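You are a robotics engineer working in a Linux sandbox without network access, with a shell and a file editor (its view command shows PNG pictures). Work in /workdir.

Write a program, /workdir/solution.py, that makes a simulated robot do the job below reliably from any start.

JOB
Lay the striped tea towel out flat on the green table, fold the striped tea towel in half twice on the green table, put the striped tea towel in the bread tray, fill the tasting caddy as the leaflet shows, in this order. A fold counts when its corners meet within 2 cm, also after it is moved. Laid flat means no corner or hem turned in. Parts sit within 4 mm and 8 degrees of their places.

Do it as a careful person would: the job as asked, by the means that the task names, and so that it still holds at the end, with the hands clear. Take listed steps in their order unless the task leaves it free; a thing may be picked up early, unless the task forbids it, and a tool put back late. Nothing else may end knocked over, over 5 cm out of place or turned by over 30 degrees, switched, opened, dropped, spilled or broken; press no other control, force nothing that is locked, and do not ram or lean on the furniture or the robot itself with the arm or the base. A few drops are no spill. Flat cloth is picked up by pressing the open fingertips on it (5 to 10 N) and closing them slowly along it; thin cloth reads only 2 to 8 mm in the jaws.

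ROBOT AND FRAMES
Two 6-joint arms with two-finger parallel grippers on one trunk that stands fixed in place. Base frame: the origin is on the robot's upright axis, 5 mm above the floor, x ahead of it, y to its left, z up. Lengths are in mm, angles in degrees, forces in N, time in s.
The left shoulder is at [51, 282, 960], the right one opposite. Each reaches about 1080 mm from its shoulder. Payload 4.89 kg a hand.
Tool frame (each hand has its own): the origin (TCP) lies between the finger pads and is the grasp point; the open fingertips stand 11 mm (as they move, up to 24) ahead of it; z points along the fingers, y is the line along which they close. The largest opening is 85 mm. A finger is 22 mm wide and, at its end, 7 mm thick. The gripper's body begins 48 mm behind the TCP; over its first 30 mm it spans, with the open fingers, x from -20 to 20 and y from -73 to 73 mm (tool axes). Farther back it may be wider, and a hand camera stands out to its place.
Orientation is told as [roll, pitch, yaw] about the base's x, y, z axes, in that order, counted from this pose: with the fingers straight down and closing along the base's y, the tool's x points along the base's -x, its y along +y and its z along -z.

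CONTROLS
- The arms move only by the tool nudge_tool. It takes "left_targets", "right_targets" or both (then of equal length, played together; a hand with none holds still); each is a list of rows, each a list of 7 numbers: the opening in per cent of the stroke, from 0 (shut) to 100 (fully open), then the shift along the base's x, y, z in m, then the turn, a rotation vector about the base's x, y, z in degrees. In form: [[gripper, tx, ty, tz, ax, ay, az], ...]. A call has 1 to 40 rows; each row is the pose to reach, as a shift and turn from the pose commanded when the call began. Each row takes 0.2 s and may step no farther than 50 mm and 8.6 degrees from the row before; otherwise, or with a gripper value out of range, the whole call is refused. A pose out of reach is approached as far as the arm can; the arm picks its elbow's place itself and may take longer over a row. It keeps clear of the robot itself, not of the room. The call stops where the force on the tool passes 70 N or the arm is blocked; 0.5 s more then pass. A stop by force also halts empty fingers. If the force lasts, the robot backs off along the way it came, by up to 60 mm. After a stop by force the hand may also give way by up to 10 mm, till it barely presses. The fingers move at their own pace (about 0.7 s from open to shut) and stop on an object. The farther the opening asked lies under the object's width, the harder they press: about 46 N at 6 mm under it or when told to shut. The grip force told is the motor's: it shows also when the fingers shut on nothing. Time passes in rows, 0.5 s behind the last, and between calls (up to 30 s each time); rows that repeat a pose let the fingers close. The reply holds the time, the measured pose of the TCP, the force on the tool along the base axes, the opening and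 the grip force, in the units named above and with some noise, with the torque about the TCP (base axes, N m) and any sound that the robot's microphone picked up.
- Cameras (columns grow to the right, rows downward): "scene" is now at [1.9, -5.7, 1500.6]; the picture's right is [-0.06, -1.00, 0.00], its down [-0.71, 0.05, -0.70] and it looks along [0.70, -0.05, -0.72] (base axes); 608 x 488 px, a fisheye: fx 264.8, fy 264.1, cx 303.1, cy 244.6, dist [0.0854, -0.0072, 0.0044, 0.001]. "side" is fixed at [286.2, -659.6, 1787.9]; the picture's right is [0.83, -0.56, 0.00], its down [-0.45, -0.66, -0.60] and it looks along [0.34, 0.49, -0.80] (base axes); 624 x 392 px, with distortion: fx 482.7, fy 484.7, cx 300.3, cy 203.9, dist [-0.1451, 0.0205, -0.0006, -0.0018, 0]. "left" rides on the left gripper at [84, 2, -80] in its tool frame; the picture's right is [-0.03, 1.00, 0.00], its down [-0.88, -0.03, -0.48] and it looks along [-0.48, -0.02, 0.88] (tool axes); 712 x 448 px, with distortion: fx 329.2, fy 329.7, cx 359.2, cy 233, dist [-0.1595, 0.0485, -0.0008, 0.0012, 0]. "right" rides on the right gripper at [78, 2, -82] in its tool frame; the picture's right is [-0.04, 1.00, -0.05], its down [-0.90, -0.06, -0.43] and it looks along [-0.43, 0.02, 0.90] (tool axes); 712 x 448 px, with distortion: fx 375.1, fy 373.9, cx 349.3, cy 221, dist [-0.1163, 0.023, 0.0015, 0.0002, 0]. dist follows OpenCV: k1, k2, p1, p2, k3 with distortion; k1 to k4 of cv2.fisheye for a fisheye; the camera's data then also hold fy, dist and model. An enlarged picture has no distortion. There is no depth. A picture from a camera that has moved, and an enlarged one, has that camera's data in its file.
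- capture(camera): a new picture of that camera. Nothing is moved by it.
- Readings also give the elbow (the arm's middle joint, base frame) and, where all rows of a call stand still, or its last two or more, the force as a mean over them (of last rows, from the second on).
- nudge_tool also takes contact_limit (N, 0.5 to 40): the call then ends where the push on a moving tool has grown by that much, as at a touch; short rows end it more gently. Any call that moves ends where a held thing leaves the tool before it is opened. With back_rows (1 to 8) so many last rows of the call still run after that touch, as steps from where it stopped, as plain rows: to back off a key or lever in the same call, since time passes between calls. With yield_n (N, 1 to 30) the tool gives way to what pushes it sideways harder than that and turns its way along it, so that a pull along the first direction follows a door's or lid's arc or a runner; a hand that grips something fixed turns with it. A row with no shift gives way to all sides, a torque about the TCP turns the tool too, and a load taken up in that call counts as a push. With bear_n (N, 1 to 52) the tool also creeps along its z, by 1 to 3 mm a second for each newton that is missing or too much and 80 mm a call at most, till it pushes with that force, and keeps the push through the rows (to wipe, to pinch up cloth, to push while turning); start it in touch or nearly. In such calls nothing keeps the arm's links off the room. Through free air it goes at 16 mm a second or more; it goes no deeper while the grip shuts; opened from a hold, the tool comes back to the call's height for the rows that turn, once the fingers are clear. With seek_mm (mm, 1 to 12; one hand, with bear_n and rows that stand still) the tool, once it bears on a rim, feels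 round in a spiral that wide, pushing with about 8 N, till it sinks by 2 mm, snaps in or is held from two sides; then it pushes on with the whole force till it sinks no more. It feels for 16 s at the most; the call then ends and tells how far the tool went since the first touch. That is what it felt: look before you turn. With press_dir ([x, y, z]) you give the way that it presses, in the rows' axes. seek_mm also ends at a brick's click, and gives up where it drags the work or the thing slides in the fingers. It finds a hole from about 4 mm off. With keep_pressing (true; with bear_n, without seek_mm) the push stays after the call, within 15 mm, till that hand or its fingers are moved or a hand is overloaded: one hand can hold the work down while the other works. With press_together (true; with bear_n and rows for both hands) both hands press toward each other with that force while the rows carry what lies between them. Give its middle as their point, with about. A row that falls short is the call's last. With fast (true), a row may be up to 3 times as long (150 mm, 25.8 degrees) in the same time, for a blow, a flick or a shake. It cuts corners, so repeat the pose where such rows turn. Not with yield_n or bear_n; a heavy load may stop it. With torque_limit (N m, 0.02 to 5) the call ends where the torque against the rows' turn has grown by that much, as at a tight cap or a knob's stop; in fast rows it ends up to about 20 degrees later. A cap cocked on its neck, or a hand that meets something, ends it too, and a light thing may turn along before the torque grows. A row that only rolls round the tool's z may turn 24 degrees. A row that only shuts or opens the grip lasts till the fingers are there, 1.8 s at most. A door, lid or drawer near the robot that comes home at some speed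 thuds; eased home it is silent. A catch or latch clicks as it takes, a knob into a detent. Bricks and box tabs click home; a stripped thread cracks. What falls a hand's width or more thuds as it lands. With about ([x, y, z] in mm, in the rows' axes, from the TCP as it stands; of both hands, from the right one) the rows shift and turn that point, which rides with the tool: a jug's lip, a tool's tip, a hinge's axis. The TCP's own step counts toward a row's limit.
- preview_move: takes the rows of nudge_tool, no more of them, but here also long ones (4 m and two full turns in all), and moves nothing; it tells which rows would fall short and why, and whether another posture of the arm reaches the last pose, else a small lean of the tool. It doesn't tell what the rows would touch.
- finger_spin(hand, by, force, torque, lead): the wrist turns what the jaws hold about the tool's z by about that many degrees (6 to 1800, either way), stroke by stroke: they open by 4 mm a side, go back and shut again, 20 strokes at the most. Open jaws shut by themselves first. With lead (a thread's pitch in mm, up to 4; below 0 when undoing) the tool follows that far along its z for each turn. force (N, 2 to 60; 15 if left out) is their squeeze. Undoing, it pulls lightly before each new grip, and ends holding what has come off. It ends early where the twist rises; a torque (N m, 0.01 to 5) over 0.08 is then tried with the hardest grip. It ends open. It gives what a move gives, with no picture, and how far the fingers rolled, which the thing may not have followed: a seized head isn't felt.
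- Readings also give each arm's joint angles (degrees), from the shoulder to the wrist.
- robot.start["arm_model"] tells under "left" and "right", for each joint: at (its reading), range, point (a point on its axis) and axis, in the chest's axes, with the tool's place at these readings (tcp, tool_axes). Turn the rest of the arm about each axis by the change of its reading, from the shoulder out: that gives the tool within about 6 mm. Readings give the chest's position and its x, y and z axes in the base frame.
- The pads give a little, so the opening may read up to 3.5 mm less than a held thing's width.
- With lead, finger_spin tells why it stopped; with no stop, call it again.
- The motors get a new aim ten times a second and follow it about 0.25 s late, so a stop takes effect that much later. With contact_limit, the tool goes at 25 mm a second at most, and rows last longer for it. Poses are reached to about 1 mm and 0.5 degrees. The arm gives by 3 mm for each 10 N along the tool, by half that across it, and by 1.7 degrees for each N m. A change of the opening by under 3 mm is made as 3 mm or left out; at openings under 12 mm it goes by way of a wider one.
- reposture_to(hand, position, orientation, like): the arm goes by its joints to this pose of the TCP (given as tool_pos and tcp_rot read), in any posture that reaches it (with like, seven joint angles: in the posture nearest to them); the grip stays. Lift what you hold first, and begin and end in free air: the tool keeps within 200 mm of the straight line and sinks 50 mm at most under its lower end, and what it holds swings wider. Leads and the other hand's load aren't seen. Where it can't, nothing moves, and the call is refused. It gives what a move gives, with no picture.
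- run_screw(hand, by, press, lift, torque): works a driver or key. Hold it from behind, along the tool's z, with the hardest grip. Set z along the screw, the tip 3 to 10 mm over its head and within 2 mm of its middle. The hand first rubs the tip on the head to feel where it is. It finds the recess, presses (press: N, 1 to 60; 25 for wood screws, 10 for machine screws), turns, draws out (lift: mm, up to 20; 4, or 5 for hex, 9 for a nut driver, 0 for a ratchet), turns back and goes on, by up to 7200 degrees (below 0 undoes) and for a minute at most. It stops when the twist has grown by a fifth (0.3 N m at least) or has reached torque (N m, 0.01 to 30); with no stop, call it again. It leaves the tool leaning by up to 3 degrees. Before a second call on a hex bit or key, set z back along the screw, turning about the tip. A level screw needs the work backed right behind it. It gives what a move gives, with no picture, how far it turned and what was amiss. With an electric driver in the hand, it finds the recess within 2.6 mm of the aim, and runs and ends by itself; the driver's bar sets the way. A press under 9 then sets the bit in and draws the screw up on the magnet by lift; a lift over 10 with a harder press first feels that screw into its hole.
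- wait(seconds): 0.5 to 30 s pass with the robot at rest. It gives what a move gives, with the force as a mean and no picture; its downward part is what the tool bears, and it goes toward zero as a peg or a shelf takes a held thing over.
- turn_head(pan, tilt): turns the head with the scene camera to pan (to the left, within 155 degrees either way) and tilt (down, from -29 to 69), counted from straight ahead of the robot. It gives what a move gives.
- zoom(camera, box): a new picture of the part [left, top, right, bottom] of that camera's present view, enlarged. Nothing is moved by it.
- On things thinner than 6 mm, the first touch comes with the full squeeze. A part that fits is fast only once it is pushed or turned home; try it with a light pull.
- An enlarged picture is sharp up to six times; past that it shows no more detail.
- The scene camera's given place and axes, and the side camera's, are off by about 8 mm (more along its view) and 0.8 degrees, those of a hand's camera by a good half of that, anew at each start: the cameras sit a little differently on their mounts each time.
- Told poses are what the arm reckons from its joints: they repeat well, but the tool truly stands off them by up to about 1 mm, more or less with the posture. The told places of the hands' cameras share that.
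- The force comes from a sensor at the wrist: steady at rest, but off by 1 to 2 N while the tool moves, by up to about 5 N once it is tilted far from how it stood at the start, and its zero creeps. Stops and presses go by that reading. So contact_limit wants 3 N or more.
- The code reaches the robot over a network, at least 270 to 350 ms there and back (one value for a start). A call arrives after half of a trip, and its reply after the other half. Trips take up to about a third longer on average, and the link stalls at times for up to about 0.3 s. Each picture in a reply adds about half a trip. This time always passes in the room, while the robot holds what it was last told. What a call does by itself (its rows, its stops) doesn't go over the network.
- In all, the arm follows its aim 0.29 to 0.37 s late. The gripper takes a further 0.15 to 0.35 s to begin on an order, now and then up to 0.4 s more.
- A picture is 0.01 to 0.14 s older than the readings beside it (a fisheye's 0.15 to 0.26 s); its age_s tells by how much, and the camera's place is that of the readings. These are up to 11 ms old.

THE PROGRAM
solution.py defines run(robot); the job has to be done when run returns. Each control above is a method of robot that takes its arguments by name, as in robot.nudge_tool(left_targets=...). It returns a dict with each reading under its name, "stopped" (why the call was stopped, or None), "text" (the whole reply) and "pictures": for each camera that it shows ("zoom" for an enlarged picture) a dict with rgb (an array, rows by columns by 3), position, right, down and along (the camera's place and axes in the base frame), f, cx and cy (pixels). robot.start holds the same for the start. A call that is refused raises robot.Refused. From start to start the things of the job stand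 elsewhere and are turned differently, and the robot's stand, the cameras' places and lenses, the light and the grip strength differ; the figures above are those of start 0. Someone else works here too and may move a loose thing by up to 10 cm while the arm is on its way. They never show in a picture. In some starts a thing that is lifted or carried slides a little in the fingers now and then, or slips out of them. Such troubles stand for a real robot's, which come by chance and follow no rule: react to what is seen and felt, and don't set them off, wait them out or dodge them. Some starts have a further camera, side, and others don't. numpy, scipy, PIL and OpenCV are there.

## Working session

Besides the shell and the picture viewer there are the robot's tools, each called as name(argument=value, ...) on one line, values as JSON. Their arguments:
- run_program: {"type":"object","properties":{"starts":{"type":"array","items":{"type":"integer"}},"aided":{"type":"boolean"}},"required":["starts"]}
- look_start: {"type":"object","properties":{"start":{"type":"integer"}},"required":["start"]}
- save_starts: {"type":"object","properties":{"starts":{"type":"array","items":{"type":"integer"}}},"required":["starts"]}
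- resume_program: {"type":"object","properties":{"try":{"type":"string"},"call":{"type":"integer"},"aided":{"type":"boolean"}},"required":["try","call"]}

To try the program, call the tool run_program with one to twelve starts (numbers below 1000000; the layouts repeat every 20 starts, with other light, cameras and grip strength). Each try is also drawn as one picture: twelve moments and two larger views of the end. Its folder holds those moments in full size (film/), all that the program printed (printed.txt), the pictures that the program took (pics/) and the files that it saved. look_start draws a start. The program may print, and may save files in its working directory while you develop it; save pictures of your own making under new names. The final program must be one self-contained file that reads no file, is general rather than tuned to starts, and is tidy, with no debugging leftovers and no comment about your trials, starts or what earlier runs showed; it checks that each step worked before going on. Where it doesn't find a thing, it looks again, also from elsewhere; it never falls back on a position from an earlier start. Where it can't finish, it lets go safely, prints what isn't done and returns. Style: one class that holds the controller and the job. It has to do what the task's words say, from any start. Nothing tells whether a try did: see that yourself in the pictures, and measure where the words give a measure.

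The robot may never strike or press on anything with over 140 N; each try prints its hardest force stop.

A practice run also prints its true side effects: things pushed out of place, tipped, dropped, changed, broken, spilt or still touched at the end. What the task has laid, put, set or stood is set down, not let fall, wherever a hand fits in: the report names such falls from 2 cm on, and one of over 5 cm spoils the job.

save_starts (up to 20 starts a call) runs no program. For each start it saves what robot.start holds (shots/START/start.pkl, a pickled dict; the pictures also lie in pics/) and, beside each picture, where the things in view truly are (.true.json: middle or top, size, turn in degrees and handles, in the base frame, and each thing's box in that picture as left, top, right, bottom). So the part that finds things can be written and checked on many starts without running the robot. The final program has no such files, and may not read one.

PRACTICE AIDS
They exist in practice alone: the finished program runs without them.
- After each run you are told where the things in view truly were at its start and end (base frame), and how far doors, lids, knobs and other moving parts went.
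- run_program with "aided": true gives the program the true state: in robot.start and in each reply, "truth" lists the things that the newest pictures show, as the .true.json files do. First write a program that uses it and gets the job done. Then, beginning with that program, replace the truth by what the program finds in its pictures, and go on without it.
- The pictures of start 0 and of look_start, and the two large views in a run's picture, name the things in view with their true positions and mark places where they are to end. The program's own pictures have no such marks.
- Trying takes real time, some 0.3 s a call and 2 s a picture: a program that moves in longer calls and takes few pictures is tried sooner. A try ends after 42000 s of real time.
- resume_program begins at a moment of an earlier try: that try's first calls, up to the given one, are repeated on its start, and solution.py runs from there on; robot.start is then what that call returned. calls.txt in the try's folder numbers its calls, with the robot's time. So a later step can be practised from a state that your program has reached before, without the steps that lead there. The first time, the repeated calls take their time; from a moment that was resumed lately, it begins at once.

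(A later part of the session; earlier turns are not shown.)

```bash
cd /workdir && cat src/q_cloth.py src/s_fold.py
```

```text
    # ------------------------------------------------------------ handling cloth
    # A "hold" is the fingertips' x, y and height over the table, the yaw, and the lean as a plane vector.

    def waypoint(self, hold, opening):
        return self.fingertips(hold[:2], hold[2], attitude(hold[3], np.hypot(*hold[4:]), bearing(hold[4:])), opening)

    def hold(self, hand):
        """The hold that a hand has now."""
        position, axes = self.aim[hand]
        tip = position + tip_reach(self.opening[hand]) * axes[:, 2]
        height = position[2] - self.fingertips(tip, 0.0, axes, self.opening[hand])[0][2]
        lean = np.degrees(np.arccos(min(-axes[2, 2], 1.0))) * unit(axes[:2, 2])
        return np.array([*tip[:2], height, self.wrist_yaw(hand, position, axes), *lean])

    def ease(self, holds, before, ground):
        """Lean the hands, near to what the holds wish, so that they reach and keep off each other and the things."""
        def leant(leans):
            return {hand: np.r_[holds[hand][:4], lean] for hand, lean in zip(holds, leans.reshape(-1, 2))}

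        def faults(leans):
            poses = {hand: (*self.aim[hand], self.opening[hand]) for hand in HANDS}
            poses.update({hand: self.waypoint(hold, self.opening[hand]) for hand, hold in leant(leans).items()})
            balls = {hand: self.balls(hand, *poses[hand]) for hand in HANDS}
            short = [22 - ball_gap(*balls.values())]
            for hand in holds:
                bulk = balls[hand][balls[hand][:, 3] > 20]
                short += [2 * (14 - self.slack(hand, *poses[hand][:2])),
                          10 - (bulk[:, 2] - bulk[:, 3] - self.floor - ground[self.cell_of(bulk)]).min()]
            return np.r_[np.maximum(short, 0), 0.15 * (leans - wish), 0.15 * (leans - start)]

        wish, start = (np.concatenate([source[hand][4:] for hand in holds]) for source in (holds, before))
        return leant(optimize.least_squares(faults, start + 0.1, xtol=1e-3, ftol=1e-3, max_nfev=25).x)

    def lead(self, tracks, **options):
        """Lead the fingertips through equally many holds; tell whether they got to the last."""
        ground = cv2.dilate(self.relief(self.parts), disc(30 / CELL))
        ground[self.on_table(self.cells)[..., 0] < -45] = -500
        last = eased = {hand: self.hold(hand) for hand in tracks}
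        paths = {hand: [] for hand in tracks}
        for holds in zip(*tracks.values()):
            change = {hand: np.asarray(hold) - last[hand] for hand, hold in zip(tracks, holds)}
            count = 1 + int(max(max(np.linalg.norm(c[:3]) / 80, abs(c[3]) / 15) for c in change.values()))
            for _ in range(count):
                last = {hand: last[hand] + change[hand] / count for hand in tracks}
                eased = self.ease(last, eased, ground)
                for hand in tracks:
                    paths[hand].append(self.waypoint(eased[hand], self.opening[hand]))
        return self.move(paths, **options) and self.arrived({hand: path[-1] for hand, path in paths.items()})

    def pinch_choices(self, hand, place, yaw, strict, room):
        """The holds in which a hand can pinch at a place, as (cost, hold, balls), the best first."""
        choices = []
        for spin, lean in itertools.product(range(-180, 180, 15), (0, 12, -12, 22, -22, 30, -30, -38)):
            pose = self.fingertips(place, 2.0, attitude(yaw + spin, lean, yaw + spin), PINCH)
            turned = self.wrist_yaw(hand, *pose[:2])
            if self.slack(hand, pose[0] + 50 * UP, pose[1]) > 8 and abs(turned - self.straight(hand, *pose[:2])) < 155:
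                balls = self.balls(hand, *pose)
                free = self.clearance(room, balls)
                if free > 2:
                    cost = strict * abs(wrap(spin, 180)) + 0.05 * abs(spin) + 0.7 * abs(lean) + 3 * max(12 - free, 0)
                    choices.append((cost, np.array([*place, 0.0, turned, *lean * heading(turned)]), balls))
        return sorted(choices, key=lambda choice: choice[0])

    def plan_pinch(self, spots, hands=HANDS, strict=0.3):
        """Hands and holds, in the order of one or two (place, yaw) spots, for pinching there; or None."""
        room, plans = self.room_map(self.relief(self.parts)), []
        for order in itertools.permutations(hands, len(spots)):
            crossed = -sum(SIDE[hand] * self.on_table(place)[1] for hand, (place, _) in zip(order, spots))
            if crossed > 60 and len(spots) > 1:
                continue
            choices = [self.pinch_choices(hand, *spot, strict, room) for hand, spot in zip(order, spots)]
            if len(spots) == 1:
                other = OTHER[order[0]]
                pose = (*self.aim[other], 0.0) if self.has_cloth(other) else self.rest(other)
                choices.append([(0.0, None, self.balls(other, *pose))])
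            for pick in sorted(itertools.product(*choices), key=lambda p: p[0][0] + p[1][0]):
                if ball_gap(pick[0][2], pick[1][2]) > 16:
                    plans.append((pick[0][0] + pick[1][0] + 0.2 * crossed,
                                  {hand: choice[1] for hand, choice in zip(order, pick)}))
                    break
        return min(plans, key=lambda plan: plan[0], default=(0, None))[1]

    def has_cloth(self, hand):
        return self.opening[hand] == 0 and self.gap(hand) > 0.8

    def pinch(self, holds):
        """From above, press the open fingertips on the cloth and close them; tell whether all have hold of it."""
        paths = {hand: [self.waypoint(hold + [0, 0, height, 0, 0, 0], PINCH) for height in (50, 14)]
                 for hand, hold in holds.items()}
        self.move(paths, speed=120)
        if not self.arrived({hand: path[-1] for hand, path in paths.items()}):
            return False
        self.play({hand: [(*self.aim[hand], PINCH)] * 6 + [(*self.aim[hand], 0.0)] * 2 for hand in holds},
                  bear_n=7, press_dir=[0, 0, -1])
        return all(self.has_cloth(hand) for hand in holds)

    def let_go(self, hands, opening=PINCH):
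        """Open the fingers and take them up out of the cloth."""
        self.move({hand: [(None, None, opening)] for hand in hands}, settle=1)
        self.lead({hand: [self.hold(hand) + [0, 0, 90, 0, 0, 0]] for hand in hands}, speed=100)

    def hover(self, holds):
        """Bring open hands over their holds; a hand with nothing to do rests."""
        goals = {hand: self.rest(hand) for hand in HANDS if not self.has_cloth(hand)}
        for hand, hold in holds.items():
            goals[hand] = self.waypoint(hold + [-10, 35 * SIDE[hand], 125, 0, 0, 0], PINCH)
        self.travel(goals, settle=1)

    def holders(self):
        return [hand for hand in HANDS if self.has_cloth(hand)]

    # ------------------------------------------------------------ folding

    def corners_of(self, towel):
        """The corners of the towel's outline: near left, near right, far right, far left."""
        corners = towel["low"] + quadrangle(towel["mask"])
        return np.array(sorted(corners, key=lambda p: (bearing(p - corners.mean(axis=0)) - self.ahead - 90) % 360))

    def fold(self, starts, ends, inset=26.0, tilt=50.0, beyond=0.0, drop=8.0):
        """Pinch two corners and lay them on two others."""
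        ways = [unit(end - start) for start, end in zip(starts, ends)]
        spots = [(start + inset * way + 20 * unit(other - start), bearing(other - start))
                 for start, other, way in zip(starts, starts[::-1], ways)]
        holds = self.plan_pinch(spots)
        if not holds:
            raise Trouble("the towel's corners are out of reach")
        self.hover(holds)
        if not self.pinch(holds):
            self.let_go(HANDS)
            return False
        tracks = {}
        for (hand, hold), end, other, way in zip(holds.items(), ends, ends[::-1], ways):
            goal = np.array([*end + (beyond - inset) * way + 20 * unit(other - end), drop, hold[3], *-tilt * way])
            rise = dist(goal[:2], hold[:2]) * np.eye(6)[2]
            tracks[hand] = [hold + share * (goal - hold) + height * rise
                            for share, height in ((0.03, 0.07), (0.38, 0.34), (0.62, 0.34), (0.95, 0.07), (1, 0))]
        self.lead({hand: tracks[hand][:2] for hand in HANDS}, speed=90)
        self.debug("up")
        self.lead({hand: tracks[hand][2:] for hand in HANDS}, speed=90, settle=1)
        self.debug("down")
        self.move({hand: [(None, None, 26.0)] for hand in HANDS}, settle=1)
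        self.lead({hand: [self.hold(hand) + [*45 * way, 6, 0, 0, 0], self.hold(hand) + [*55 * way, 70, 0, 0, 0]]
                   for hand, way in zip(holds, ways)}, speed=70)
        return True
```

```bash
cd /workdir && cat src/r_towel.py
```

```text
    # ------------------------------------------------------------ laying the towel flat

    def plan_bed(self):
        """Choose the strip of table between tray and caddy on which the towel is to lie: its middle and depth."""
        depth, left = np.moveaxis(self.on_table(self.cells), -1, 0)
        tray = left[self.covers(*self.tray)].min()
        caddy = left[self.covers(self.caddy[:2], self.caddy[2], 177 * self.scale, 130 * self.scale)].max()
        self.bed = max((tray + caddy) / 2, tray - TOWEL_WIDTH / 2 - 55)
        lane = (abs(left - self.bed) < TOWEL_WIDTH / 2 + 10) & (depth > 100)
        self.bed_depth = depth[lane & ((self.leaflet > 0) | ~self.top)].min()

    def see_towel(self, depth=210.0):
        """Look down on the bed with both hands."""
        middle = self.spot(depth, self.bed)
        self.travel({hand: (*self.vantage(hand, middle, self.ahead - SIDE[hand] * 90, 390, 8, 26)[:2], 14.0)
                     for hand in HANDS}, settle=2)
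        return self.read_towel([self.look(hand) for hand in HANDS])

    def clear_bed(self, towel):
        """Set aside the parts that stand where the towel is to be spread; tell whether there were any."""
        heap = np.zeros(self.top.shape)
        heap[self.cell_of(towel["low"] + np.argwhere(shrink(towel["mask"], 12))[:, ::-1])] = 45
        depth, left = np.moveaxis(self.on_table(self.cells), -1, 0)
        aside = abs(left - self.bed) - 200 - 50 * np.clip(1 - depth / 150, 0, 1)
        usable = (shrink(self.top, 40 / CELL) & (left < self.bed)
                  & (np.linalg.norm(self.cells - self.arm["right"]["base"][:2], axis=-1) < 890))
        moved = False
        for part in sorted(self.parts, key=lambda p: aside[self.cell_of(p["place"])]):
            for _ in range(4):
                room = self.room_map(np.maximum(self.relief([p for p in self.parts if p is not part]), heap))[0]
                merit = np.where(usable & (room > 34), np.minimum(room, 55) + 0.5 * np.minimum(aside, 15), -1e3)
                goal = np.unravel_index(merit.argmax(), merit.shape)
                now = aside[self.cell_of(part["place"])]
                if now > 0 or merit[goal] < -100 or aside[goal] < now + 10:
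                    break
                self.carry_part(part, self.cells[goal], extra=heap)
                moved = True
        return moved

    def grasp_spot(self, tip):
        """Where to pinch at a tip of the outline, and the yaw that is to point at the other hand."""
        if tip["likeness"] > CORNER:
            return tip["point"] + 26 * heading(tip["long"]) + 20 * heading(tip["short"]), tip["short"]
        return tip["tip"] + (26 + max(90 - tip["angle"], 0) / 3) * heading(tip["inward"]), tip["inward"]

    def pair_merit(self, a, b):
        """How much two tips promise: most as the two corners of a short hem, else by being far apart."""
        span = dist(a["tip"], b["tip"])
        merit = min(span, 280) / 200 + sum(min(t["likeness"] / CORNER, 1.3) ** 2 - t["angle"] / 300 for t in (a, b))
        if min(a["likeness"], b["likeness"]) > CORNER and a["red"] != b["red"] and span < 1.12 * TOWEL_WIDTH:
            line = unit(b["tip"] - a["tip"])
            merit += 1.5 + 0.5 * (heading(a["short"]) - heading(b["short"])) @ line
        return merit

    def read_towel(self, views):
        """The towel as 1 mm maps of its cloth and its stripes, and the tips of its outline."""
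        low = self.spot(240, self.bed) - 330
        points = grid(low, low + 660)
        bare, covered = self.bare_cells(views, points, NAP)
        taken = grow(self.relief(self.parts) > 0, 1) | ~self.top
        reds, weights = [], []
        for view in views:
            image, seen = sample(view, at(points, self.floor + NAP))
            reds.append(is_red(shades(image) - view["table"]))
            weights.append(seen + 1e-3)
        red = np.average(reds, axis=0, weights=weights)
        pieces = blobs(grow(shrink(covered & ~bare & ~taken[self.cell_of(points)], 3), 3), 3000)
        mask = ndimage.binary_fill_holes(max(pieces, key=lambda piece: red[piece].sum(), default=red < 0))
        cloth, red = mask.astype(np.float32), (red * mask).astype(np.float32)
        found = [{**match_corner(cloth, red, point, inward), "tip": low + point, "inward": inward, "angle": angle}
                 for point, inward, angle in (tips(mask) if pieces else [])]
        return {"low": low, "mask": mask, "red": red, "views": views,
                "tips": [{**tip, "point": low + tip["point"]} for tip in found]}

    def take_two_tips(self, towel):
        """Pinch the most promising two tips; tell the grasps that hold."""
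        for pair in sorted(itertools.combinations(towel["tips"], 2), key=lambda p: -self.pair_merit(*p))[:25]:
            spots = [self.grasp_spot(tip) for tip in pair]
            holds = self.plan_pinch(spots) if dist(spots[0][0], spots[1][0]) > 70 else None
            if holds:
                self.hover(holds)
                self.pinch(holds)
                for hand, tip, (_, yaw) in zip(holds, pair, spots):
                    self.note_grasp(hand, tip, yaw)
                    if not self.has_cloth(hand):
                        self.take_tip(hand, tip)
                return
        raise Trouble("the towel offers no hold")

    def note_grasp(self, hand, tip, yaw):
        """Remember how surely a hand has a corner, and how the corner is turned in its fingers."""
        self.grasp[hand] = {"likeness": tip["likeness"],
                            "twist": wrap(self.hold(hand)[3] - yaw) if tip["likeness"] > CORNER else 0.0}

    def take_tip(self, hand, tip):
        """Pinch a tip with one hand after a close look at it, farther in after a miss; tell whether it holds."""
        for deeper in (0, 8, 16):
            holds = self.plan_pinch([self.grasp_spot(tip)], [hand])
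            if not holds:
                return False
            self.hover(holds)
            near = [t for t in self.read_towel([self.look(hand)])["tips"] if dist(t["tip"], tip["tip"]) < 50]
            if not near:
                return False
            tip = max(near, key=lambda t: t["likeness"] - dist(t["tip"], tip["tip"]) / 300)
            place, yaw = self.grasp_spot(tip)
            first, holds = holds, self.plan_pinch([(place + deeper * heading(tip["inward"]), yaw)], [hand])
            if not holds:
                return False
            if abs(holds[hand][3] - first[hand][3]) > 25:
                self.hover(holds)
            if self.pinch(holds):
                self.note_grasp(hand, tip, yaw)
                return True
        return False

    def abreast(self, hand, depth, height, span):
        """The hold of one of two hands that are side by side over the bed, turned to suit its corner."""
        yaw = -SIDE[hand] * 90 + self.grasp[hand]["twist"]
        place = self.spot(depth, self.bed + SIDE[hand] * span / 2)
        straight = self.outward(hand, self.spot(200, self.bed + SIDE[hand] * 120)) + SIDE[hand] * 10
        return np.array([*place, height, straight + np.clip(wrap(self.ahead + yaw - straight), -150, 150), 0, 0])

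    def draw(self, *stages, **options):
        """Lead both hands abreast through stages of (depth, height, span); tell whether both kept the cloth."""
        self.lead({hand: [self.abreast(hand, *stage) for stage in stages] for hand in HANDS}, **options)
        return len(self.holders()) == 2

    def stretch(self):
        """Lift the towel with both hands and pull it taut between them; tell their distance, or 0 if one lost it."""
        tracks = {hand: [np.maximum(self.hold(hand), [-1e4, -1e4, 120, -1e4, -1e4, -1e4])] for hand in HANDS}
        middle, line = (tracks["left"][0] + tracks["right"][0])[:2] / 2, (tracks["left"][0] - tracks["right"][0])[:2]
        span = np.linalg.norm(line)
        for share, hand in itertools.product(np.linspace(0.25, 1, 4), HANDS):
            hold = tracks[hand][0] + share * (self.abreast(hand, 70, HIGH, span) - tracks[hand][0])
            hold[:2] = (middle + share * (self.spot(70, self.bed) - middle)
                        + SIDE[hand] * span / 2 * heading(bearing(line) + share * wrap(self.ahead + 90 - bearing(line))))
            tracks[hand].append(hold)
        self.lead(tracks, speed=180, settle=2)
        if len(self.holders()) < 2 or not self.draw((70, HIGH, 500), speed=15, contact_limit=3.5):
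            return 0.0
        span = dist(*(self.hold(hand)[:2] for hand in HANDS)) - 6
        self.debug("taut", span, self.grasp)
        return span

    def pull_over_edge(self, span, depth):
        """Let the towel hang before the table and draw it on over the edge, which smooths it, up to a depth."""
        narrow = min(span, TOWEL_WIDTH)
        return (self.draw((70, HIGH, span), (-70, HIGH, span), (-60, 150, span), speed=160)
                and self.draw((40, 75, span), (150, 70, min(span, 360)), (260, 50, narrow), (depth, 20, narrow),
                              (depth, 10, narrow), speed=120))

    def trail(self, hand):
        """Let the towel hang from one hand and lay it down on the move, so that its lowest corner trails."""
        other = OTHER[hand]
        self.travel({other: self.rest(other)})
        for stages in ([(20, 500, 0)], [(20, 500, 0), (230, 390, 0), (min(self.bed_depth - 50, 390), 210, 170)]):
            self.lead({hand: [self.abreast(hand, *stage) for stage in stages]}, speed=110, settle=4)
            if not self.has_cloth(hand):
                return False
        return True

    def fetch_corner(self):
        """With a hand that can be spared, pinch the corner that trails on the table; tell whether it holds."""
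        holders = {hand: self.hold(hand)[:2] for hand in self.holders()}
        view = self.look("scene", at(self.spot(200, self.bed) + 250 * ring(8), self.floor))
        reach = min(self.on_table(place)[0] for place in holders.values()) - 110
        trailing = [tip for tip in self.read_towel([view])["tips"] if self.on_table(tip["tip"])[0] < reach]
        if not trailing:
            return False
        corner = max(trailing, key=lambda tip: tip["likeness"] - self.on_table(tip["tip"])[0] / 600)
        if len(holders) == 2 and corner["likeness"] < CORNER - 0.1:
            return False
        keeper = max(holders, key=lambda hand: unit(holders[hand] - corner["point"]) @ heading(corner["short"]))
        if len(holders) == 2:
            self.let_go([OTHER[keeper]])
        return self.take_tip(OTHER[keeper], corner)

    def put_down(self):
        """Lower whatever cloth is held onto the bed and let it go."""
        hands = self.holders()
        if hands and max(self.hold(hand)[2] for hand in hands) > 25:
            if len(hands) == 1:
                self.travel({OTHER[hands[0]]: self.rest(OTHER[hands[0]])})
            span = min(dist(*(self.hold(hand)[:2] for hand in HANDS)), 200) * (len(hands) - 1)
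            stages = [(80, HIGH, span), (340, 30, span)]
            self.lead({hand: [self.abreast(hand, *stage) for stage in stages] for hand in hands}, speed=150)
        if hands:
            self.let_go(hands)

    def spread(self, towel):
        """Work from any two tips to the corners of a short hem, and lay the towel out by these.

        Hung from one hand, the towel's lowest point is a corner. Stretched along a diagonal, its other
        corners hang free, and each one's short hem leads to one of the hands.
        """
        self.take_two_tips(towel)
        for _ in range(7):
            span = self.stretch() if len(self.holders()) == 2 else 0.0
            if span > 0.82 * np.hypot(TOWEL_LENGTH, TOWEL_WIDTH):
                for grasp in self.grasp.values():
                    grasp["likeness"] = max(grasp["likeness"], CORNER)
            if span > 0.7 * TOWEL_WIDTH and all(grasp["likeness"] >= CORNER for grasp in self.grasp.values()):
                last = span < 1.1 * TOWEL_WIDTH
                laid = self.pull_over_edge(span, min(self.bed_depth - 32, TOWEL_LENGTH) if last else 350)
                self.debug("laid", span)
                if laid and last:
                    break
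            elif span:
                worse = min(HANDS, key=lambda hand: self.grasp[hand]["likeness"])
                self.draw((70, 500, min(span, 200)), speed=150)
                self.move({worse: [(None, None, 60.0)]}, settle=2)
            if not self.holders() or len(self.holders()) == 1 and not self.trail(*self.holders()):
                break
            if not self.fetch_corner():
                break
        self.put_down()

    def debug(self, *a):
        pass
```

```bash
cd /workdir; ls runs | tail -30; ls runs/009_start38 runs/009_start12; cat runs/009_start38/printed.txt | head; nproc; free -g
```

```text
005_start27
005_start28
005_start29
005_start31
005_start34
005_start35
005_start37
005_start38
006_start10
006_start13
006_start19
007_start27
007_start28
007_start38
008_start0
008_start10
008_start12
008_start27
008_start28
008_start38
009_start0
009_start10
009_start12
009_start27
009_start28
009_start38
010_start38
011_start38
012_start38
013_start38
runs/009_start12:
calls.txt
film
film.png
log.txt
pics
printed.txt
replies.pkl
see01.pkl
see01_top.png
see02.pkl
see02_top.png
see03_taut.png
see04_laid.png
see05.pkl
see05_head.png
see06.pkl
see06_top.png
see07_taut.png
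see08_laid.png
see09.pkl
see09_head.png
see10.pkl
see10_close.png
see11_taut.png
see12_laid.png
see13.pkl
see13_top.png
solution.py
state_see01.pkl
state_see02.pkl
state_see05.pkl
state_see06.pkl
state_see09.pkl
state_see10.pkl
state_see13.pkl
state_survey.pkl

runs/009_start38:
calls.txt
film
film.png
log.txt
pics
printed.txt
replies.pkl
see01.pkl
see01_top.png
see02.pkl
see02_top.png
see03_taut.png
see04.pkl
see04_head.png
see05.pkl
see05_close.png
see06_taut.png
see07.pkl
see07_head.png
see08.pkl
see08_close.png
see09_taut.png
see10_laid.png
see11.pkl
see11_head.png
see12.pkl
see12_close.png
see13_taut.png
see14_laid.png
see15.pkl
see15_top.png
see16.pkl
see16_close.png
see17.pkl
see17_close.png
see18_taut.png
see19_laid.png
see20.pkl
see20_head.png
see21.pkl
see21_top.png
solution.py
state_see01.pkl
state_see02.pkl
state_see04.pkl
state_see05.pkl
state_see07.pkl
state_see08.pkl
state_see11.pkl
state_see12.pkl
state_see15.pkl
state_see16.pkl
state_see17.pkl
state_see20.pkl
state_see21.pkl
state_survey.pkl
2
               total        used        free      shared  buff/cache   available
Mem:               3           0           3           0           0           3
Swap:              0           0           0
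```

```bash
cd /workdir && cat src/n_survey.py src/p_parts.py
```

```text
    # ------------------------------------------------------------ the table

    def tinted(self, view):
        """Add the table's shade, as this picture renders it, to a view."""
        image, seen = sample(view, at(self.cells[::3, ::3], self.floor))
        seen &= self.top[::3, ::3] & (image.max(axis=-1) > 45)
        return {**view, "table": table_shade(image[seen] if seen.sum() > 20 else view["rgb"])}

    def find_table(self, view):
        """The green top as a mask over the map's cells, and its near edge, from a view of all of it."""
        image, seen = sample(view, at(self.cells, self.floor))
        image = cv2.GaussianBlur(image, (0, 0), 1.5)
        shade = shades(image)
        seen = shrink(seen, 4) & (shade[..., 2] < np.median(shade[seen][:, 2]) + 0.05)
        tint = shade - table_shade(image[seen])
        pieces = blobs(shrink(seen & (np.hypot(tint[..., 1], tint[..., 2]) < 0.065) & (tint[..., 0] > -0.35), 3), 9000)
        if not pieces:
            return False
        box = cv2.boxPoints(cv2.minAreaRect(np.vstack([outline(grow(piece, 3)) for piece in pieces])))
        self.top = cv2.fillConvexPoly(np.zeros(seen.shape, np.uint8), box.astype(np.int32), 1) > 0
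        corners = self.cells[0, 0] + CELL * box
        right, left = sorted(sorted(corners, key=lambda p: p[0])[:2], key=lambda p: p[1])
        self.edge, self.ahead, self.breadth = (left + right) / 2, bearing(left - right) - 90, dist(left, right)
        return self.breadth > 500

    def spot(self, depth, left):
        """The point that lies so far behind the table's near edge and to the left of its middle."""
        return placed([depth, left], self.edge, self.ahead)

    def on_table(self, points):
        """The inverse of spot."""
        return placed(np.asarray(points)[..., :2] - self.edge, 0.0, -self.ahead)

    def cell_of(self, points):
        """Index of the map's cells at some points."""
        index = np.rint((np.asarray(points)[..., :2] - self.cells[0, 0]) / CELL).astype(int)
        index = np.clip(index, 0, np.array(self.top.shape[::-1]) - 1)
        return index[..., 1], index[..., 0]

    def vantage(self, hand, target, yaw, height, back=0.0, off=12.0):
        """A waypoint whose camera, at a height, sees a target so many degrees off the vertical."""
        while True:
            axes = attitude(yaw, -back, yaw)
            camera = at(target - height * np.tan(np.radians(off)) * heading(yaw), self.floor + height)
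            position = camera - axes @ self.arm[hand]["camera"] + 12 * UP
            if self.slack(hand, position, axes) > 8:
                return position, axes, 85.0
            if abs(wrap(yaw - self.outward(hand, target))) < 50 and back > -20:
                back, off = back - 3, off + 2
            else:
                target = target - 10 * heading(self.outward(hand, target))

    def survey(self):
        """Find the table, calibrate the hands' cameras over it and map what stands on it."""
        self.travel({hand: self.rest(hand) for hand in HANDS})
        for pan, tilt in ((0, 42), (8, 36), (-8, 48)):
            self.robot.turn_head(pan=pan, tilt=tilt)
            if self.find_table(self.look("scene", at([(520, 700), (520, -640), (1300, 0)], self.floor))):
                break
        else:
            raise Trouble("the green table was not found")
        side = self.breadth / 2
        tour = [((200, 150, 0, 400, 5), (200, 150 - side, 0, 400, 5)),
                ((270, 60, -90, 380, 5), (270, 100 - side, 90, 360, 0)),
                ((300, 180, -45, 300, -10), (130, 160 - side, 20, 300, 0)),
                ((280, side - 190, 70, 400, 5), (280, 170 - side, -80, 360, 0)),
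                ((370, 170, 0, 340, 8), (390, 160 - side, 0, 320, 8)),
                ((270, side - 180, -90, 400, 8), (270, 260 - side, 80, 360, 5))]
        shots, poses = [], []
        for stop in tour:
            self.travel({hand: self.vantage(hand, self.spot(depth, left), self.ahead + yaw, height, back)
                         for hand, (depth, left, yaw, height, back) in zip(HANDS, stop)}, settle=2)
            shots += [(hand, self.robot.capture(camera=hand)["pictures"][hand]) for hand in HANDS]
            poses += [(*self.pose(hand), self.gap(hand)) for hand in HANDS]
        mounts, marks = calibrate(shots, self.floor)
        if len(marks) < 50:
            raise Trouble("the cameras show too little to be calibrated")
        self.mount.update(mounts)
        self.floor = np.percentile(marks[:, 2], 4) - 0.5
        self.map_table([self.tinted(self.unmasked(*shot, pose)) for shot, pose in zip(shots, poses)])

    def bare_cells(self, views, points, height=0.0):
        """Where any of the views sees the bare table, and where any of them sees at all."""
        bare, covered = np.zeros((2, *points.shape[:2]), bool)
        for view in views:
            image, seen = sample(view, at(points, self.floor + height), cv2.GaussianBlur(view["rgb"], (0, 0), 0.7))
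            bare |= seen & is_table(shades(image) - view["table"])
            covered |= seen
        return bare, covered

    def map_table(self, views):
        """Fix the table's edges, the leaflet, the tray, the caddy and the parts from calibrated views."""
        over = [view for view in views if self.on_table(view["origin"])[0] > 70]
        bare = blobs(grow(shrink(self.bare_cells(over, self.cells)[0] & grow(self.top, 25), 3), 3))[0]
        depth, left = self.on_table(self.cells[bare]).T
        strips = np.arange(left.min() + 30, left.max() - 30, 20)
        front = [self.spot(depth[abs(left - s) < 10].min(), s) for s in strips]
        dx, dy, *point = cv2.fitLine(np.float32(front), cv2.DIST_L1, 0, 0.01, 0.001)[:, 0].astype(float)
        self.edge, self.ahead = np.array(point), wrap(bearing([dx, dy]) - 90, 180)
        depth, left = self.on_table(self.cells[bare]).T
        far, (right_end, left_end) = np.percentile(depth, 99.8), np.percentile(left, [0.2, 99.8])
        self.edge, self.breadth = self.spot(0, (left_end + right_end) / 2), left_end - right_end
        depth, left = np.moveaxis(self.on_table(self.cells), -1, 0)
        self.top = (depth > 0) & (depth < far) & (abs(left) < self.breadth / 2)
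        self.map_leaflet(self.top & ~self.bare_cells(views, self.cells)[0], depth > far - 60)
        self.touch_table(bare)
        low, high = self.cells[self.top].min(axis=0) - 30, self.cells[self.top].max(axis=0) + 30
        caddies = [c for c in (find_caddy(view, self.floor, low, high) for view in views)
                   if c is not None and not self.leaflet[self.cell_of(c[:2])]]
        trays = [t for t in (find_tray(view, self.floor, low, high) for view in views) if t is not None]
        if not caddies or not trays:
            raise Trouble("the caddy or the tray was not found")
        self.caddy = min(caddies, key=lambda c: sum(dist(c[:2], other[:2]) for other in caddies))
        self.tray = min(trays, key=lambda t: sum(dist(t[0], other[0]) for other in trays))
        self.scale = float(np.median([caddy[3] for caddy in caddies]))
        self.note_parts(views)

    def map_leaflet(self, taken, rear):
        """The height of the leaflet, which leans back from its foot at the rear of the table."""
        self.leaflet = np.zeros(taken.shape)
        for piece in blobs(shrink(taken | ~self.top, 16) & self.top, 1500):
            if (piece & rear).sum() > 1000:
                depth, left = self.on_table(self.cells[grow(piece, 16) & self.top]).T
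                strips = np.arange(left.min() + 40, left.max() - 40, 10)
                foot = np.float32([(s, depth[abs(left - s) < 5].min()) for s in strips])
                dx, dy, x, y = cv2.fitLine(foot, cv2.DIST_L1, 0, 0.01, 0.001)[:, 0]
                span = left.min() - 15, left.max() + 15
                depth, left = np.moveaxis(self.on_table(self.cells), -1, 0)
                behind = depth - y - (left - x) * dy / dx
                self.leaflet = np.clip(12 + 2.2 * behind, 0, 320) * (behind > 0) * (left > span[0]) * (left < span[1])
                return

    def touch_table(self, bare):
        """Feel the table's height with shut fingers, at a bare place."""
        room = ndimage.distance_transform_edt(bare & self.top)
        room[np.linalg.norm(self.cells - self.arm["left"]["base"][:2], axis=-1) > 860] = 0
        place = self.cells[np.unravel_index(room.argmax(), room.shape)]
        self.travel({"left": self.fingertips(place, 12, attitude(), 0.0), "right": self.rest("right")}, settle=2)
        idle = self.force("left")[2]
        if not self.move({"left": [self.fingertips(place, -10, attitude(), 0.0)]}, speed=8, contact_limit=4):
            self.floor = self.pose("left")[0][2] - tip_reach(0) + 0.05 * (self.force("left")[2] - idle)
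        self.travel({"left": self.rest("left")})

    def sightings(self, views, low, high):
        """The parts that some views show standing on the green table, the clearest first."""
        groups = []
        for view in views:
            for kind, place, clarity in find_parts(view, self.floor, low, high, self.scale):
                if self.top[self.cell_of(place)] and not self.leaflet[self.cell_of(place)]:
                    group = next((g for g in groups if g[0][0] == kind and dist(g[0][1], place) < 8), None)
                    if group is None:
                        groups.append([(kind, place, clarity)])
                    else:
                        group.append((kind, place, clarity))
        parts = []
        for group in sorted(groups, key=lambda g: -sum(clarity ** 6 for _, _, clarity in g)):
            place = np.median([place for _, place, _ in group], axis=0)
            if max(clarity for _, _, clarity in group) > 0.8 and all(dist(place, p["place"]) > 33 for p in parts):
                parts.append({"kind": group[0][0], "place": place})
        return parts

    def note_parts(self, views):
        """Bring the list of parts up to date with what the views show."""
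        low, high = self.cells[self.top].min(axis=0) - 30, self.cells[self.top].max(axis=0) + 30
        seen = self.sightings(views, low, high)
        for old in self.parts:
            gone = self.bare_cells(views, old["place"] + grid((-8, -8), (9, 9), 4))[0].mean() > 0.5
            if not gone and all(dist(old["place"], part["place"]) > 30 for part in seen):
                seen.append(old)
        self.parts = [part for kind in PART_HEIGHT
                      for part in [p for p in seen if p["kind"] == kind][:3 if kind == "pot" else 1]]

    def covers(self, middle, angle, length, width):
        """The map's cells under a rectangle."""
        return np.all(abs(placed(self.cells - middle, 0.0, -angle)) < [length / 2, width / 2], axis=-1)

    def relief(self, parts, tray=True):
        """Heights of what stands on the table; the neighbouring tables count as full."""
        depth, left = np.moveaxis(self.on_table(self.cells), -1, 0)
        beside = abs(left) - self.breadth / 2
        heights = np.maximum(self.leaflet, (beside > 15) * np.where(depth > 190, 170.0, 33.0 * (depth > 0)))
        if tray:
            heights[self.covers(*self.tray)] = TRAY_HEIGHT + 4
        heights[self.covers(self.caddy[:2], self.caddy[2], 177 * self.scale, 130 * self.scale)] = 25
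        for part in parts:
            heights[np.linalg.norm(self.cells - part["place"], axis=-1) < 18.5 * self.scale] = 54 + part.get("foot", 0)
        return heights

    def room_map(self, heights):
        """For each of the LEVELS, the distance from each cell to anything that reaches above that level."""
        return np.array([CELL * cv2.distanceTransform((heights <= level).astype(np.uint8), cv2.DIST_L2, 5)
                         .clip(0, 400) for level in LEVELS])

    def clearance(self, room, balls):
        """The least sideways distance from some balls to what stands around them."""
        bottom = balls[:, 2] - 0.75 * balls[:, 3] - self.floor
        level = np.clip(np.searchsorted(LEVELS, bottom) - 1, 0, len(LEVELS) - 1)
        return float((room[(level, *self.cell_of(balls))] - balls[:, 3]).min())

    # ------------------------------------------------------------ jars and pots

    def part_grip(self, part, foot, axes, opening, lift=0.0, place=None):
        """The waypoint at which the pads lie on the upper half of a part."""
        place = part["place"] if place is None else place
        pads = at(place, self.floor + foot + lift + PART_HEIGHT[part["kind"]] * self.scale - 10)
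        return pads - 10 * axes[:, 2], axes, opening

    def plan_carry(self, part, goal, foot, extra=0.0):
        """The hand and its axes for taking a part and for setting it down upright, with room at both ends."""
        room = self.room_map(np.maximum(self.relief([p for p in self.parts if p is not part]), extra))
        width, plans = 36 * self.scale, []
        for hand, lean in itertools.product(("right", "left"), (0, 10, -10, 18, -18, 25, -25, -32, -38)):
            ends = []
            for place, level, opening, wish in ((part["place"], part.get("foot", 0), width + 14, 12),
                                                (goal, foot, width + 8, 7)):
                choices = [(-1e3, None)]
                for spin in range(-150, 151, 10) if lean >= 0 else (*range(110, 171, 10), *range(-170, -109, 10)):
                    yaw = self.outward(hand, place) + SIDE[hand] * 9 + spin
                    grip = self.part_grip(part, level, attitude(yaw, lean, yaw), opening, place=place)
                    if min(self.slack(hand, grip[0] + lift * UP, grip[1]) for lift in (0, 90)) > 6:
                        free = self.clearance(room, self.balls(hand, *grip))
                        choices.append((min(free - wish, 0) - 0.02 * abs(spin), grip[1]))
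                ends.append(max(choices, key=lambda choice: choice[0]))
            plans.append((ends[0][0] + ends[1][0] - 0.15 * abs(lean), hand, ends[0][1], ends[1][1]))
            if plans[-1][0] > -3:
                break
        merit, *plan = max(plans, key=lambda p: p[0])
        if merit < -100:
            raise Trouble(f"the {part['kind']} part is out of reach")
        return plan

    def spot_part(self, hand, part, reach):
        """Look for a part within some reach of its place and note where it stands; tell how far that is off."""
        old = part["place"]
        view = self.look(hand)
        others = [p["place"] for p in self.parts if p is not part]
        found = [p["place"] for p in self.sightings([view], old - reach - 45, old + reach + 45)
                 if p["kind"] == part["kind"] and all(dist(p["place"], other) > 25 for other in others)]
        if not found:
            return None
        part["place"] = centre_part([view], part["kind"], found[0], self.floor + part.get("foot", 0), self.scale)[0]
        return dist(old, part["place"])

    def swing(self, hand, goal, height=130.0, **options):
        """Travel with one hand, turning the wrist the way that keeps it within its range; the other hand rests."""
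        if dist(self.aim[OTHER[hand]][0], self.rest(OTHER[hand])[0]) > 20:
            self.travel({OTHER[hand]: self.rest(OTHER[hand])})
        return self.travel({hand: goal}, height, **options)

    def take_part(self, part, goal, foot, extra):
        """Find a part anew, grip it and lift it; tell the hand and its axes for setting it down, or None."""
        for yaw, height in ((0, 270), (50, 340), (-50, 380)):
            hand = "right" if self.on_table(part["place"])[1] < 100 else "left"
            self.swing(hand, self.vantage(hand, part["place"], self.outward(hand, part["place"]) + yaw, height, 5),
                       settle=1)
            if self.spot_part(hand, part, 130) is not None:
                break
        else:
            return None
        width = 36 * self.scale
        hand, axes, end_axes = self.plan_carry(part, goal, foot, extra)
        level = part.get("foot", 0)
        if not self.swing(hand, self.part_grip(part, level, axes, width + 14, 42), settle=1):
            return None
        shift = self.spot_part(hand, part, 15)
        if shift is None or shift > 8:
            return None
        grip = self.part_grip(part, level, axes, width + 14)
        if self.move({hand: [self.part_grip(part, level, axes, width + 14, 30), grip]}, speed=50, contact_limit=6):
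            self.move({hand: [(None, None, width - 7)]}, settle=2)
            if abs(self.gap(hand) - width) < 4.5 and self.state[hand + "_gripper_force"] > 5:
                return hand, end_axes
            self.move({hand: [(None, None, width + 14)]})
        self.move({hand: [(grip[0] + 70 * UP, None, None)]})
        return None

    def holds_part(self, hand):
        return self.gap(hand) > 36 * self.scale - 5

    def carry_part(self, part, goal, foot=0.0, extra=0.0):
        """Move a part to a place on the table, or into a socket whose floor is at foot; tell whether it got there."""
        taken = self.take_part(part, goal, foot, extra)
        if taken is None:
            return False
        hand, axes = taken
        start = part["place"]
        rim = SOCKET_HEIGHT * self.scale - foot if foot else 0.0
        there = self.swing(hand, self.part_grip(part, foot, axes, None, rim + 8, goal), 125, speed=160, settle=1)
        if not self.holds_part(hand):
            part.update(place=self.pose(hand)[0][:2], foot=0.0)
            return False
        if not there:
            goal, foot, axes = start, part.get("foot", 0), self.aim[hand][1]
            self.swing(hand, self.part_grip(part, foot, axes, None, 20, goal), 125, speed=160)
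        self.move({hand: [self.part_grip(part, foot, axes, None, -6, goal)]}, speed=15, contact_limit=5)
        self.move({hand: [(None, None, 36 * self.scale + 8)]}, settle=1)
        self.move({hand: [(self.aim[hand][0] + 60 * UP, None, None)]}, speed=120)
        part.update(place=np.array(goal), foot=foot)
        return there
```

```bash
cd /workdir && rm -f v/*.png; cat m.py; python3 m.py v/a.png 4 380 runs/009_start38/see12_close.png runs/009_start38/see13_taut.png runs/009_start38/see14_laid.png runs/009_start38/see15_top.png runs/009_start12/see10_close.png runs/009_start12/see11_taut.png runs/009_start12/see12_laid.png runs/009_start12/see13_top.png; python3 story.py 009; cat story.py
```

```text
#!/usr/bin/env python3
# montage: m.py out cols height files...
import sys,cv2,numpy as np
out,cols,H=sys.argv[1],int(sys.argv[2]),int(sys.argv[3])
ims=[]
for f in sys.argv[4:]:
    im=cv2.imread(f); 
    if im is None: continue
    im=cv2.resize(im,(int(im.shape[1]*H/im.shape[0]),H),interpolation=cv2.INTER_AREA if H<im.shape[0] else cv2.INTER_CUBIC)
    p=f.split('/'); cv2.putText(im,(p[1][:14]+' ' if p[0]=='runs' else '')+p[-1][:-4],(3,13),0,.45,(255,0,255),1); ims.append(im)
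rows=[np.hstack(ims[i:i+cols]) for i in range(0,len(ims),cols)]
W=max(r.shape[1] for r in rows)
cv2.imwrite(out,np.vstack([np.pad(r,((0,0),(0,W-r.shape[1]),(0,0))) for r in rows]))
009_start0 [01] [02] taut:155.21/0.37/0.0/0.3/0.0 trail=True [04] fetch_corner=False spread=None [05] taut:419.72/0.32/0.0/0.37/0.0 laid:419.72 [08] [09] taut:182.41/0.55/0.0/0.52/0.0 trail=True [11] fetch_corner=False spread=None [12]
009_start10 [01] [02] taut:431.27/0.3/0.0/0.23/0.0 laid:431.27 [05] [06] taut:174.66/0.55/0.0/0.59/0.18 trail=True [08] fetch_corner=False spread=None [09] taut:302.34/0.49/0.0/0.32/0.0 trail=True [11] fetch_corner=False spread=None [12]
009_start12 [01] [02] taut:419.01/0.41/0.0/0.4/0.0 laid:419.01 [05] fetch_corner=False spread=None [06] taut:480.32/0.46/0.0/0.32/0.0 laid:480.32 [09] [10] taut:236.72/0.72/0.08/0.55/0.0 laid:236.72 spread=None [13]
009_start27 [01] [02] taut:180.76/0.46/0.0/0.6/-15.08 trail=True [04] fetch_corner=False spread=None [05] taut:343.02/0.24/0.0/0.51/0.0 trail=True [07] [08] taut:283.11/0.61/0.06/0.51/0.0 trail=True [10] [11] taut:423.33/0.61/0.06/0.79/0.14 laid:423.33 [14] [15] taut:258.02/0.73/0.13/0.79/0.14 laid:258.02 spread=None [18]
009_start28 [01] carry_part=False [02] taut:230.04/0.27/0.0/0.51/0.0 trail=True [04] fetch_corner=False spread=None [05] taut:314.59/0.25/0.0/0.48/0.0 trail=True [07] [08] pinch=False [09] trail=True [10] [11] taut:336.1/0.72/-0.01/0.48/0.0 trail=True [13] [14] taut:383.13/0.72/-0.01/0.25/0.0 trail=True [16] [17] taut:485.2/0.72/-0.01/0.4/0.0 laid:485.2 [20] [21] pinch=False [22] pinch=False [23] pinch=False take_tip=False fetch_corner=False spread=None [24]
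009_start38 [01] [02] taut:345.91/0.39/0.0/0.31/0.0 trail=True [04] [05] taut:377.61/0.39/0.0/0.78/-0.27 trail=True [07] [08] taut:456.97/0.81/0.1/0.78/-0.27 laid:456.97 [11] [12] taut:244.5/0.81/0.1/0.65/-0.09 laid:244.5 spread=None [15] pinch=False [16] pinch=False [17] taut:453.38/0.44/0.0/0.73/30.15 laid:453.38 [20] fetch_corner=False spread=None [21]
#!/usr/bin/env python3
import sys,glob,re
for d in sorted(glob.glob('runs/'+sys.argv[1]+'*')):
    out=[]
    for l in open(d+'/log.txt'):
        if l.startswith('STATE see'): out.append('['+l.split()[1][3:]+']')
        elif l.startswith('DBG'): out.append(l.split()[1]+':'+'/'.join(re.findall(r'-?\d+\.?\d*',l)[:5]))
        elif l.startswith('>>') and l.split()[1] not in('plan_carry','spot_part','survey'):
            r=l.rsplit('= ',1)[1].split()[0]
            if r!='True' or l.split()[1] in('trail',): out.append(l.split()[1]+'='+r[:5])
        elif 'TXT' in l: out.append(l.split()[0]+' '+l.split('TXT')[1][:110])
        elif 'STOP' in l and 'contact_limit' not in l: out.append(l.split()[0]+' '+l.split('STOP')[1].strip()[:80])
    print(d[5:],' '.join(out))
```

View /workdir/v/a.png

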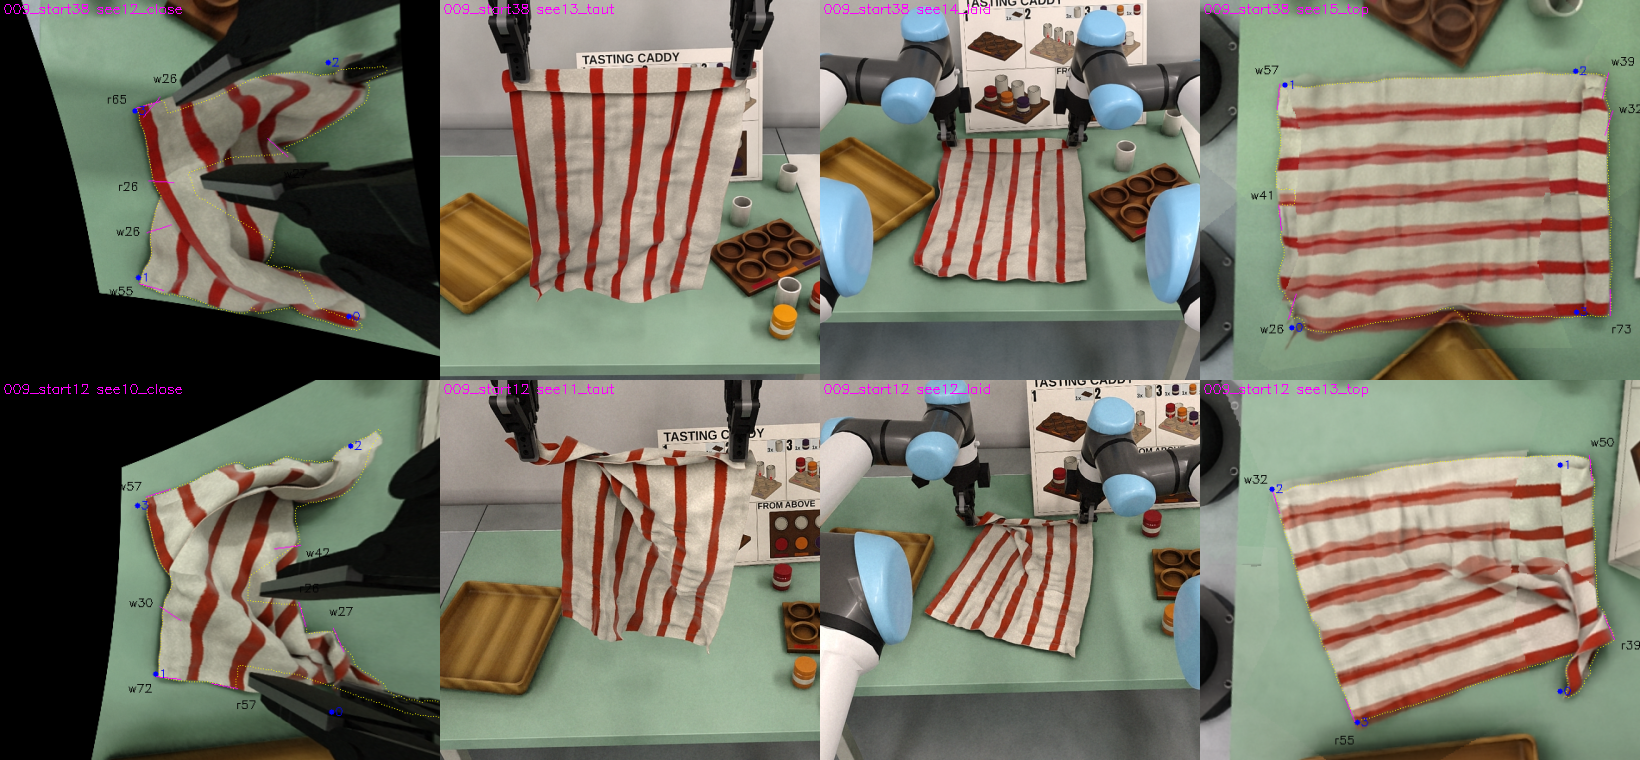

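```bash
cd /workdir && rm -f v/*.png; ls runs/011_start38 runs/010_start38; grep -h "TC\|DBG" runs/011_start38/log.txt runs/010_start38/log.txt; python3 m.py v/a.png 3 520 runs/011_start38/see0*.png
```

```text
runs/010_start38:
calls.txt
film
film.png
log.txt
pics
printed.txt
replies.pkl
see01.pkl
see01_top.png
see02_up.png
see03_down.png
see04.pkl
see04_top.png
see05_up.png
see06_down.png
see07.pkl
see07_top.png
solution.py
state_see01.pkl
state_see04.pkl
state_see07.pkl

runs/011_start38:
calls.txt
film
film.png
log.txt
pics
printed.txt
replies.pkl
see01_open.png
see02.pkl
see02_top.png
see03_taut.png
see04_laid.png
see05.pkl
see05_top.png
solution.py
state_see02.pkl
state_see05.pkl
DBG open []
TC open [[69, 82, 20], [56, -198, 1], [388, -225, 25], [382, 50, 3]]
TC top [[69, 82, 20], [56, -198, 1], [388, -225, 25], [382, 50, 3]] [0.83, 775.0]
DBG taut []
TC taut [[362, 54, 410], [370, -229, 403], [388, -242, 61], [409, 28, 64]]
DBG laid []
TC laid [[-7, 54, 2], [-9, -226, -7], [335, -244, 9], [340, 33, 4]]
TC top [[6, 42, -67], [-7, -234, -63], [334, -244, 9], [337, 35, 4]] [0.82, 764.0]
DBG up []
DBG down []
DBG up []
DBG down []
```

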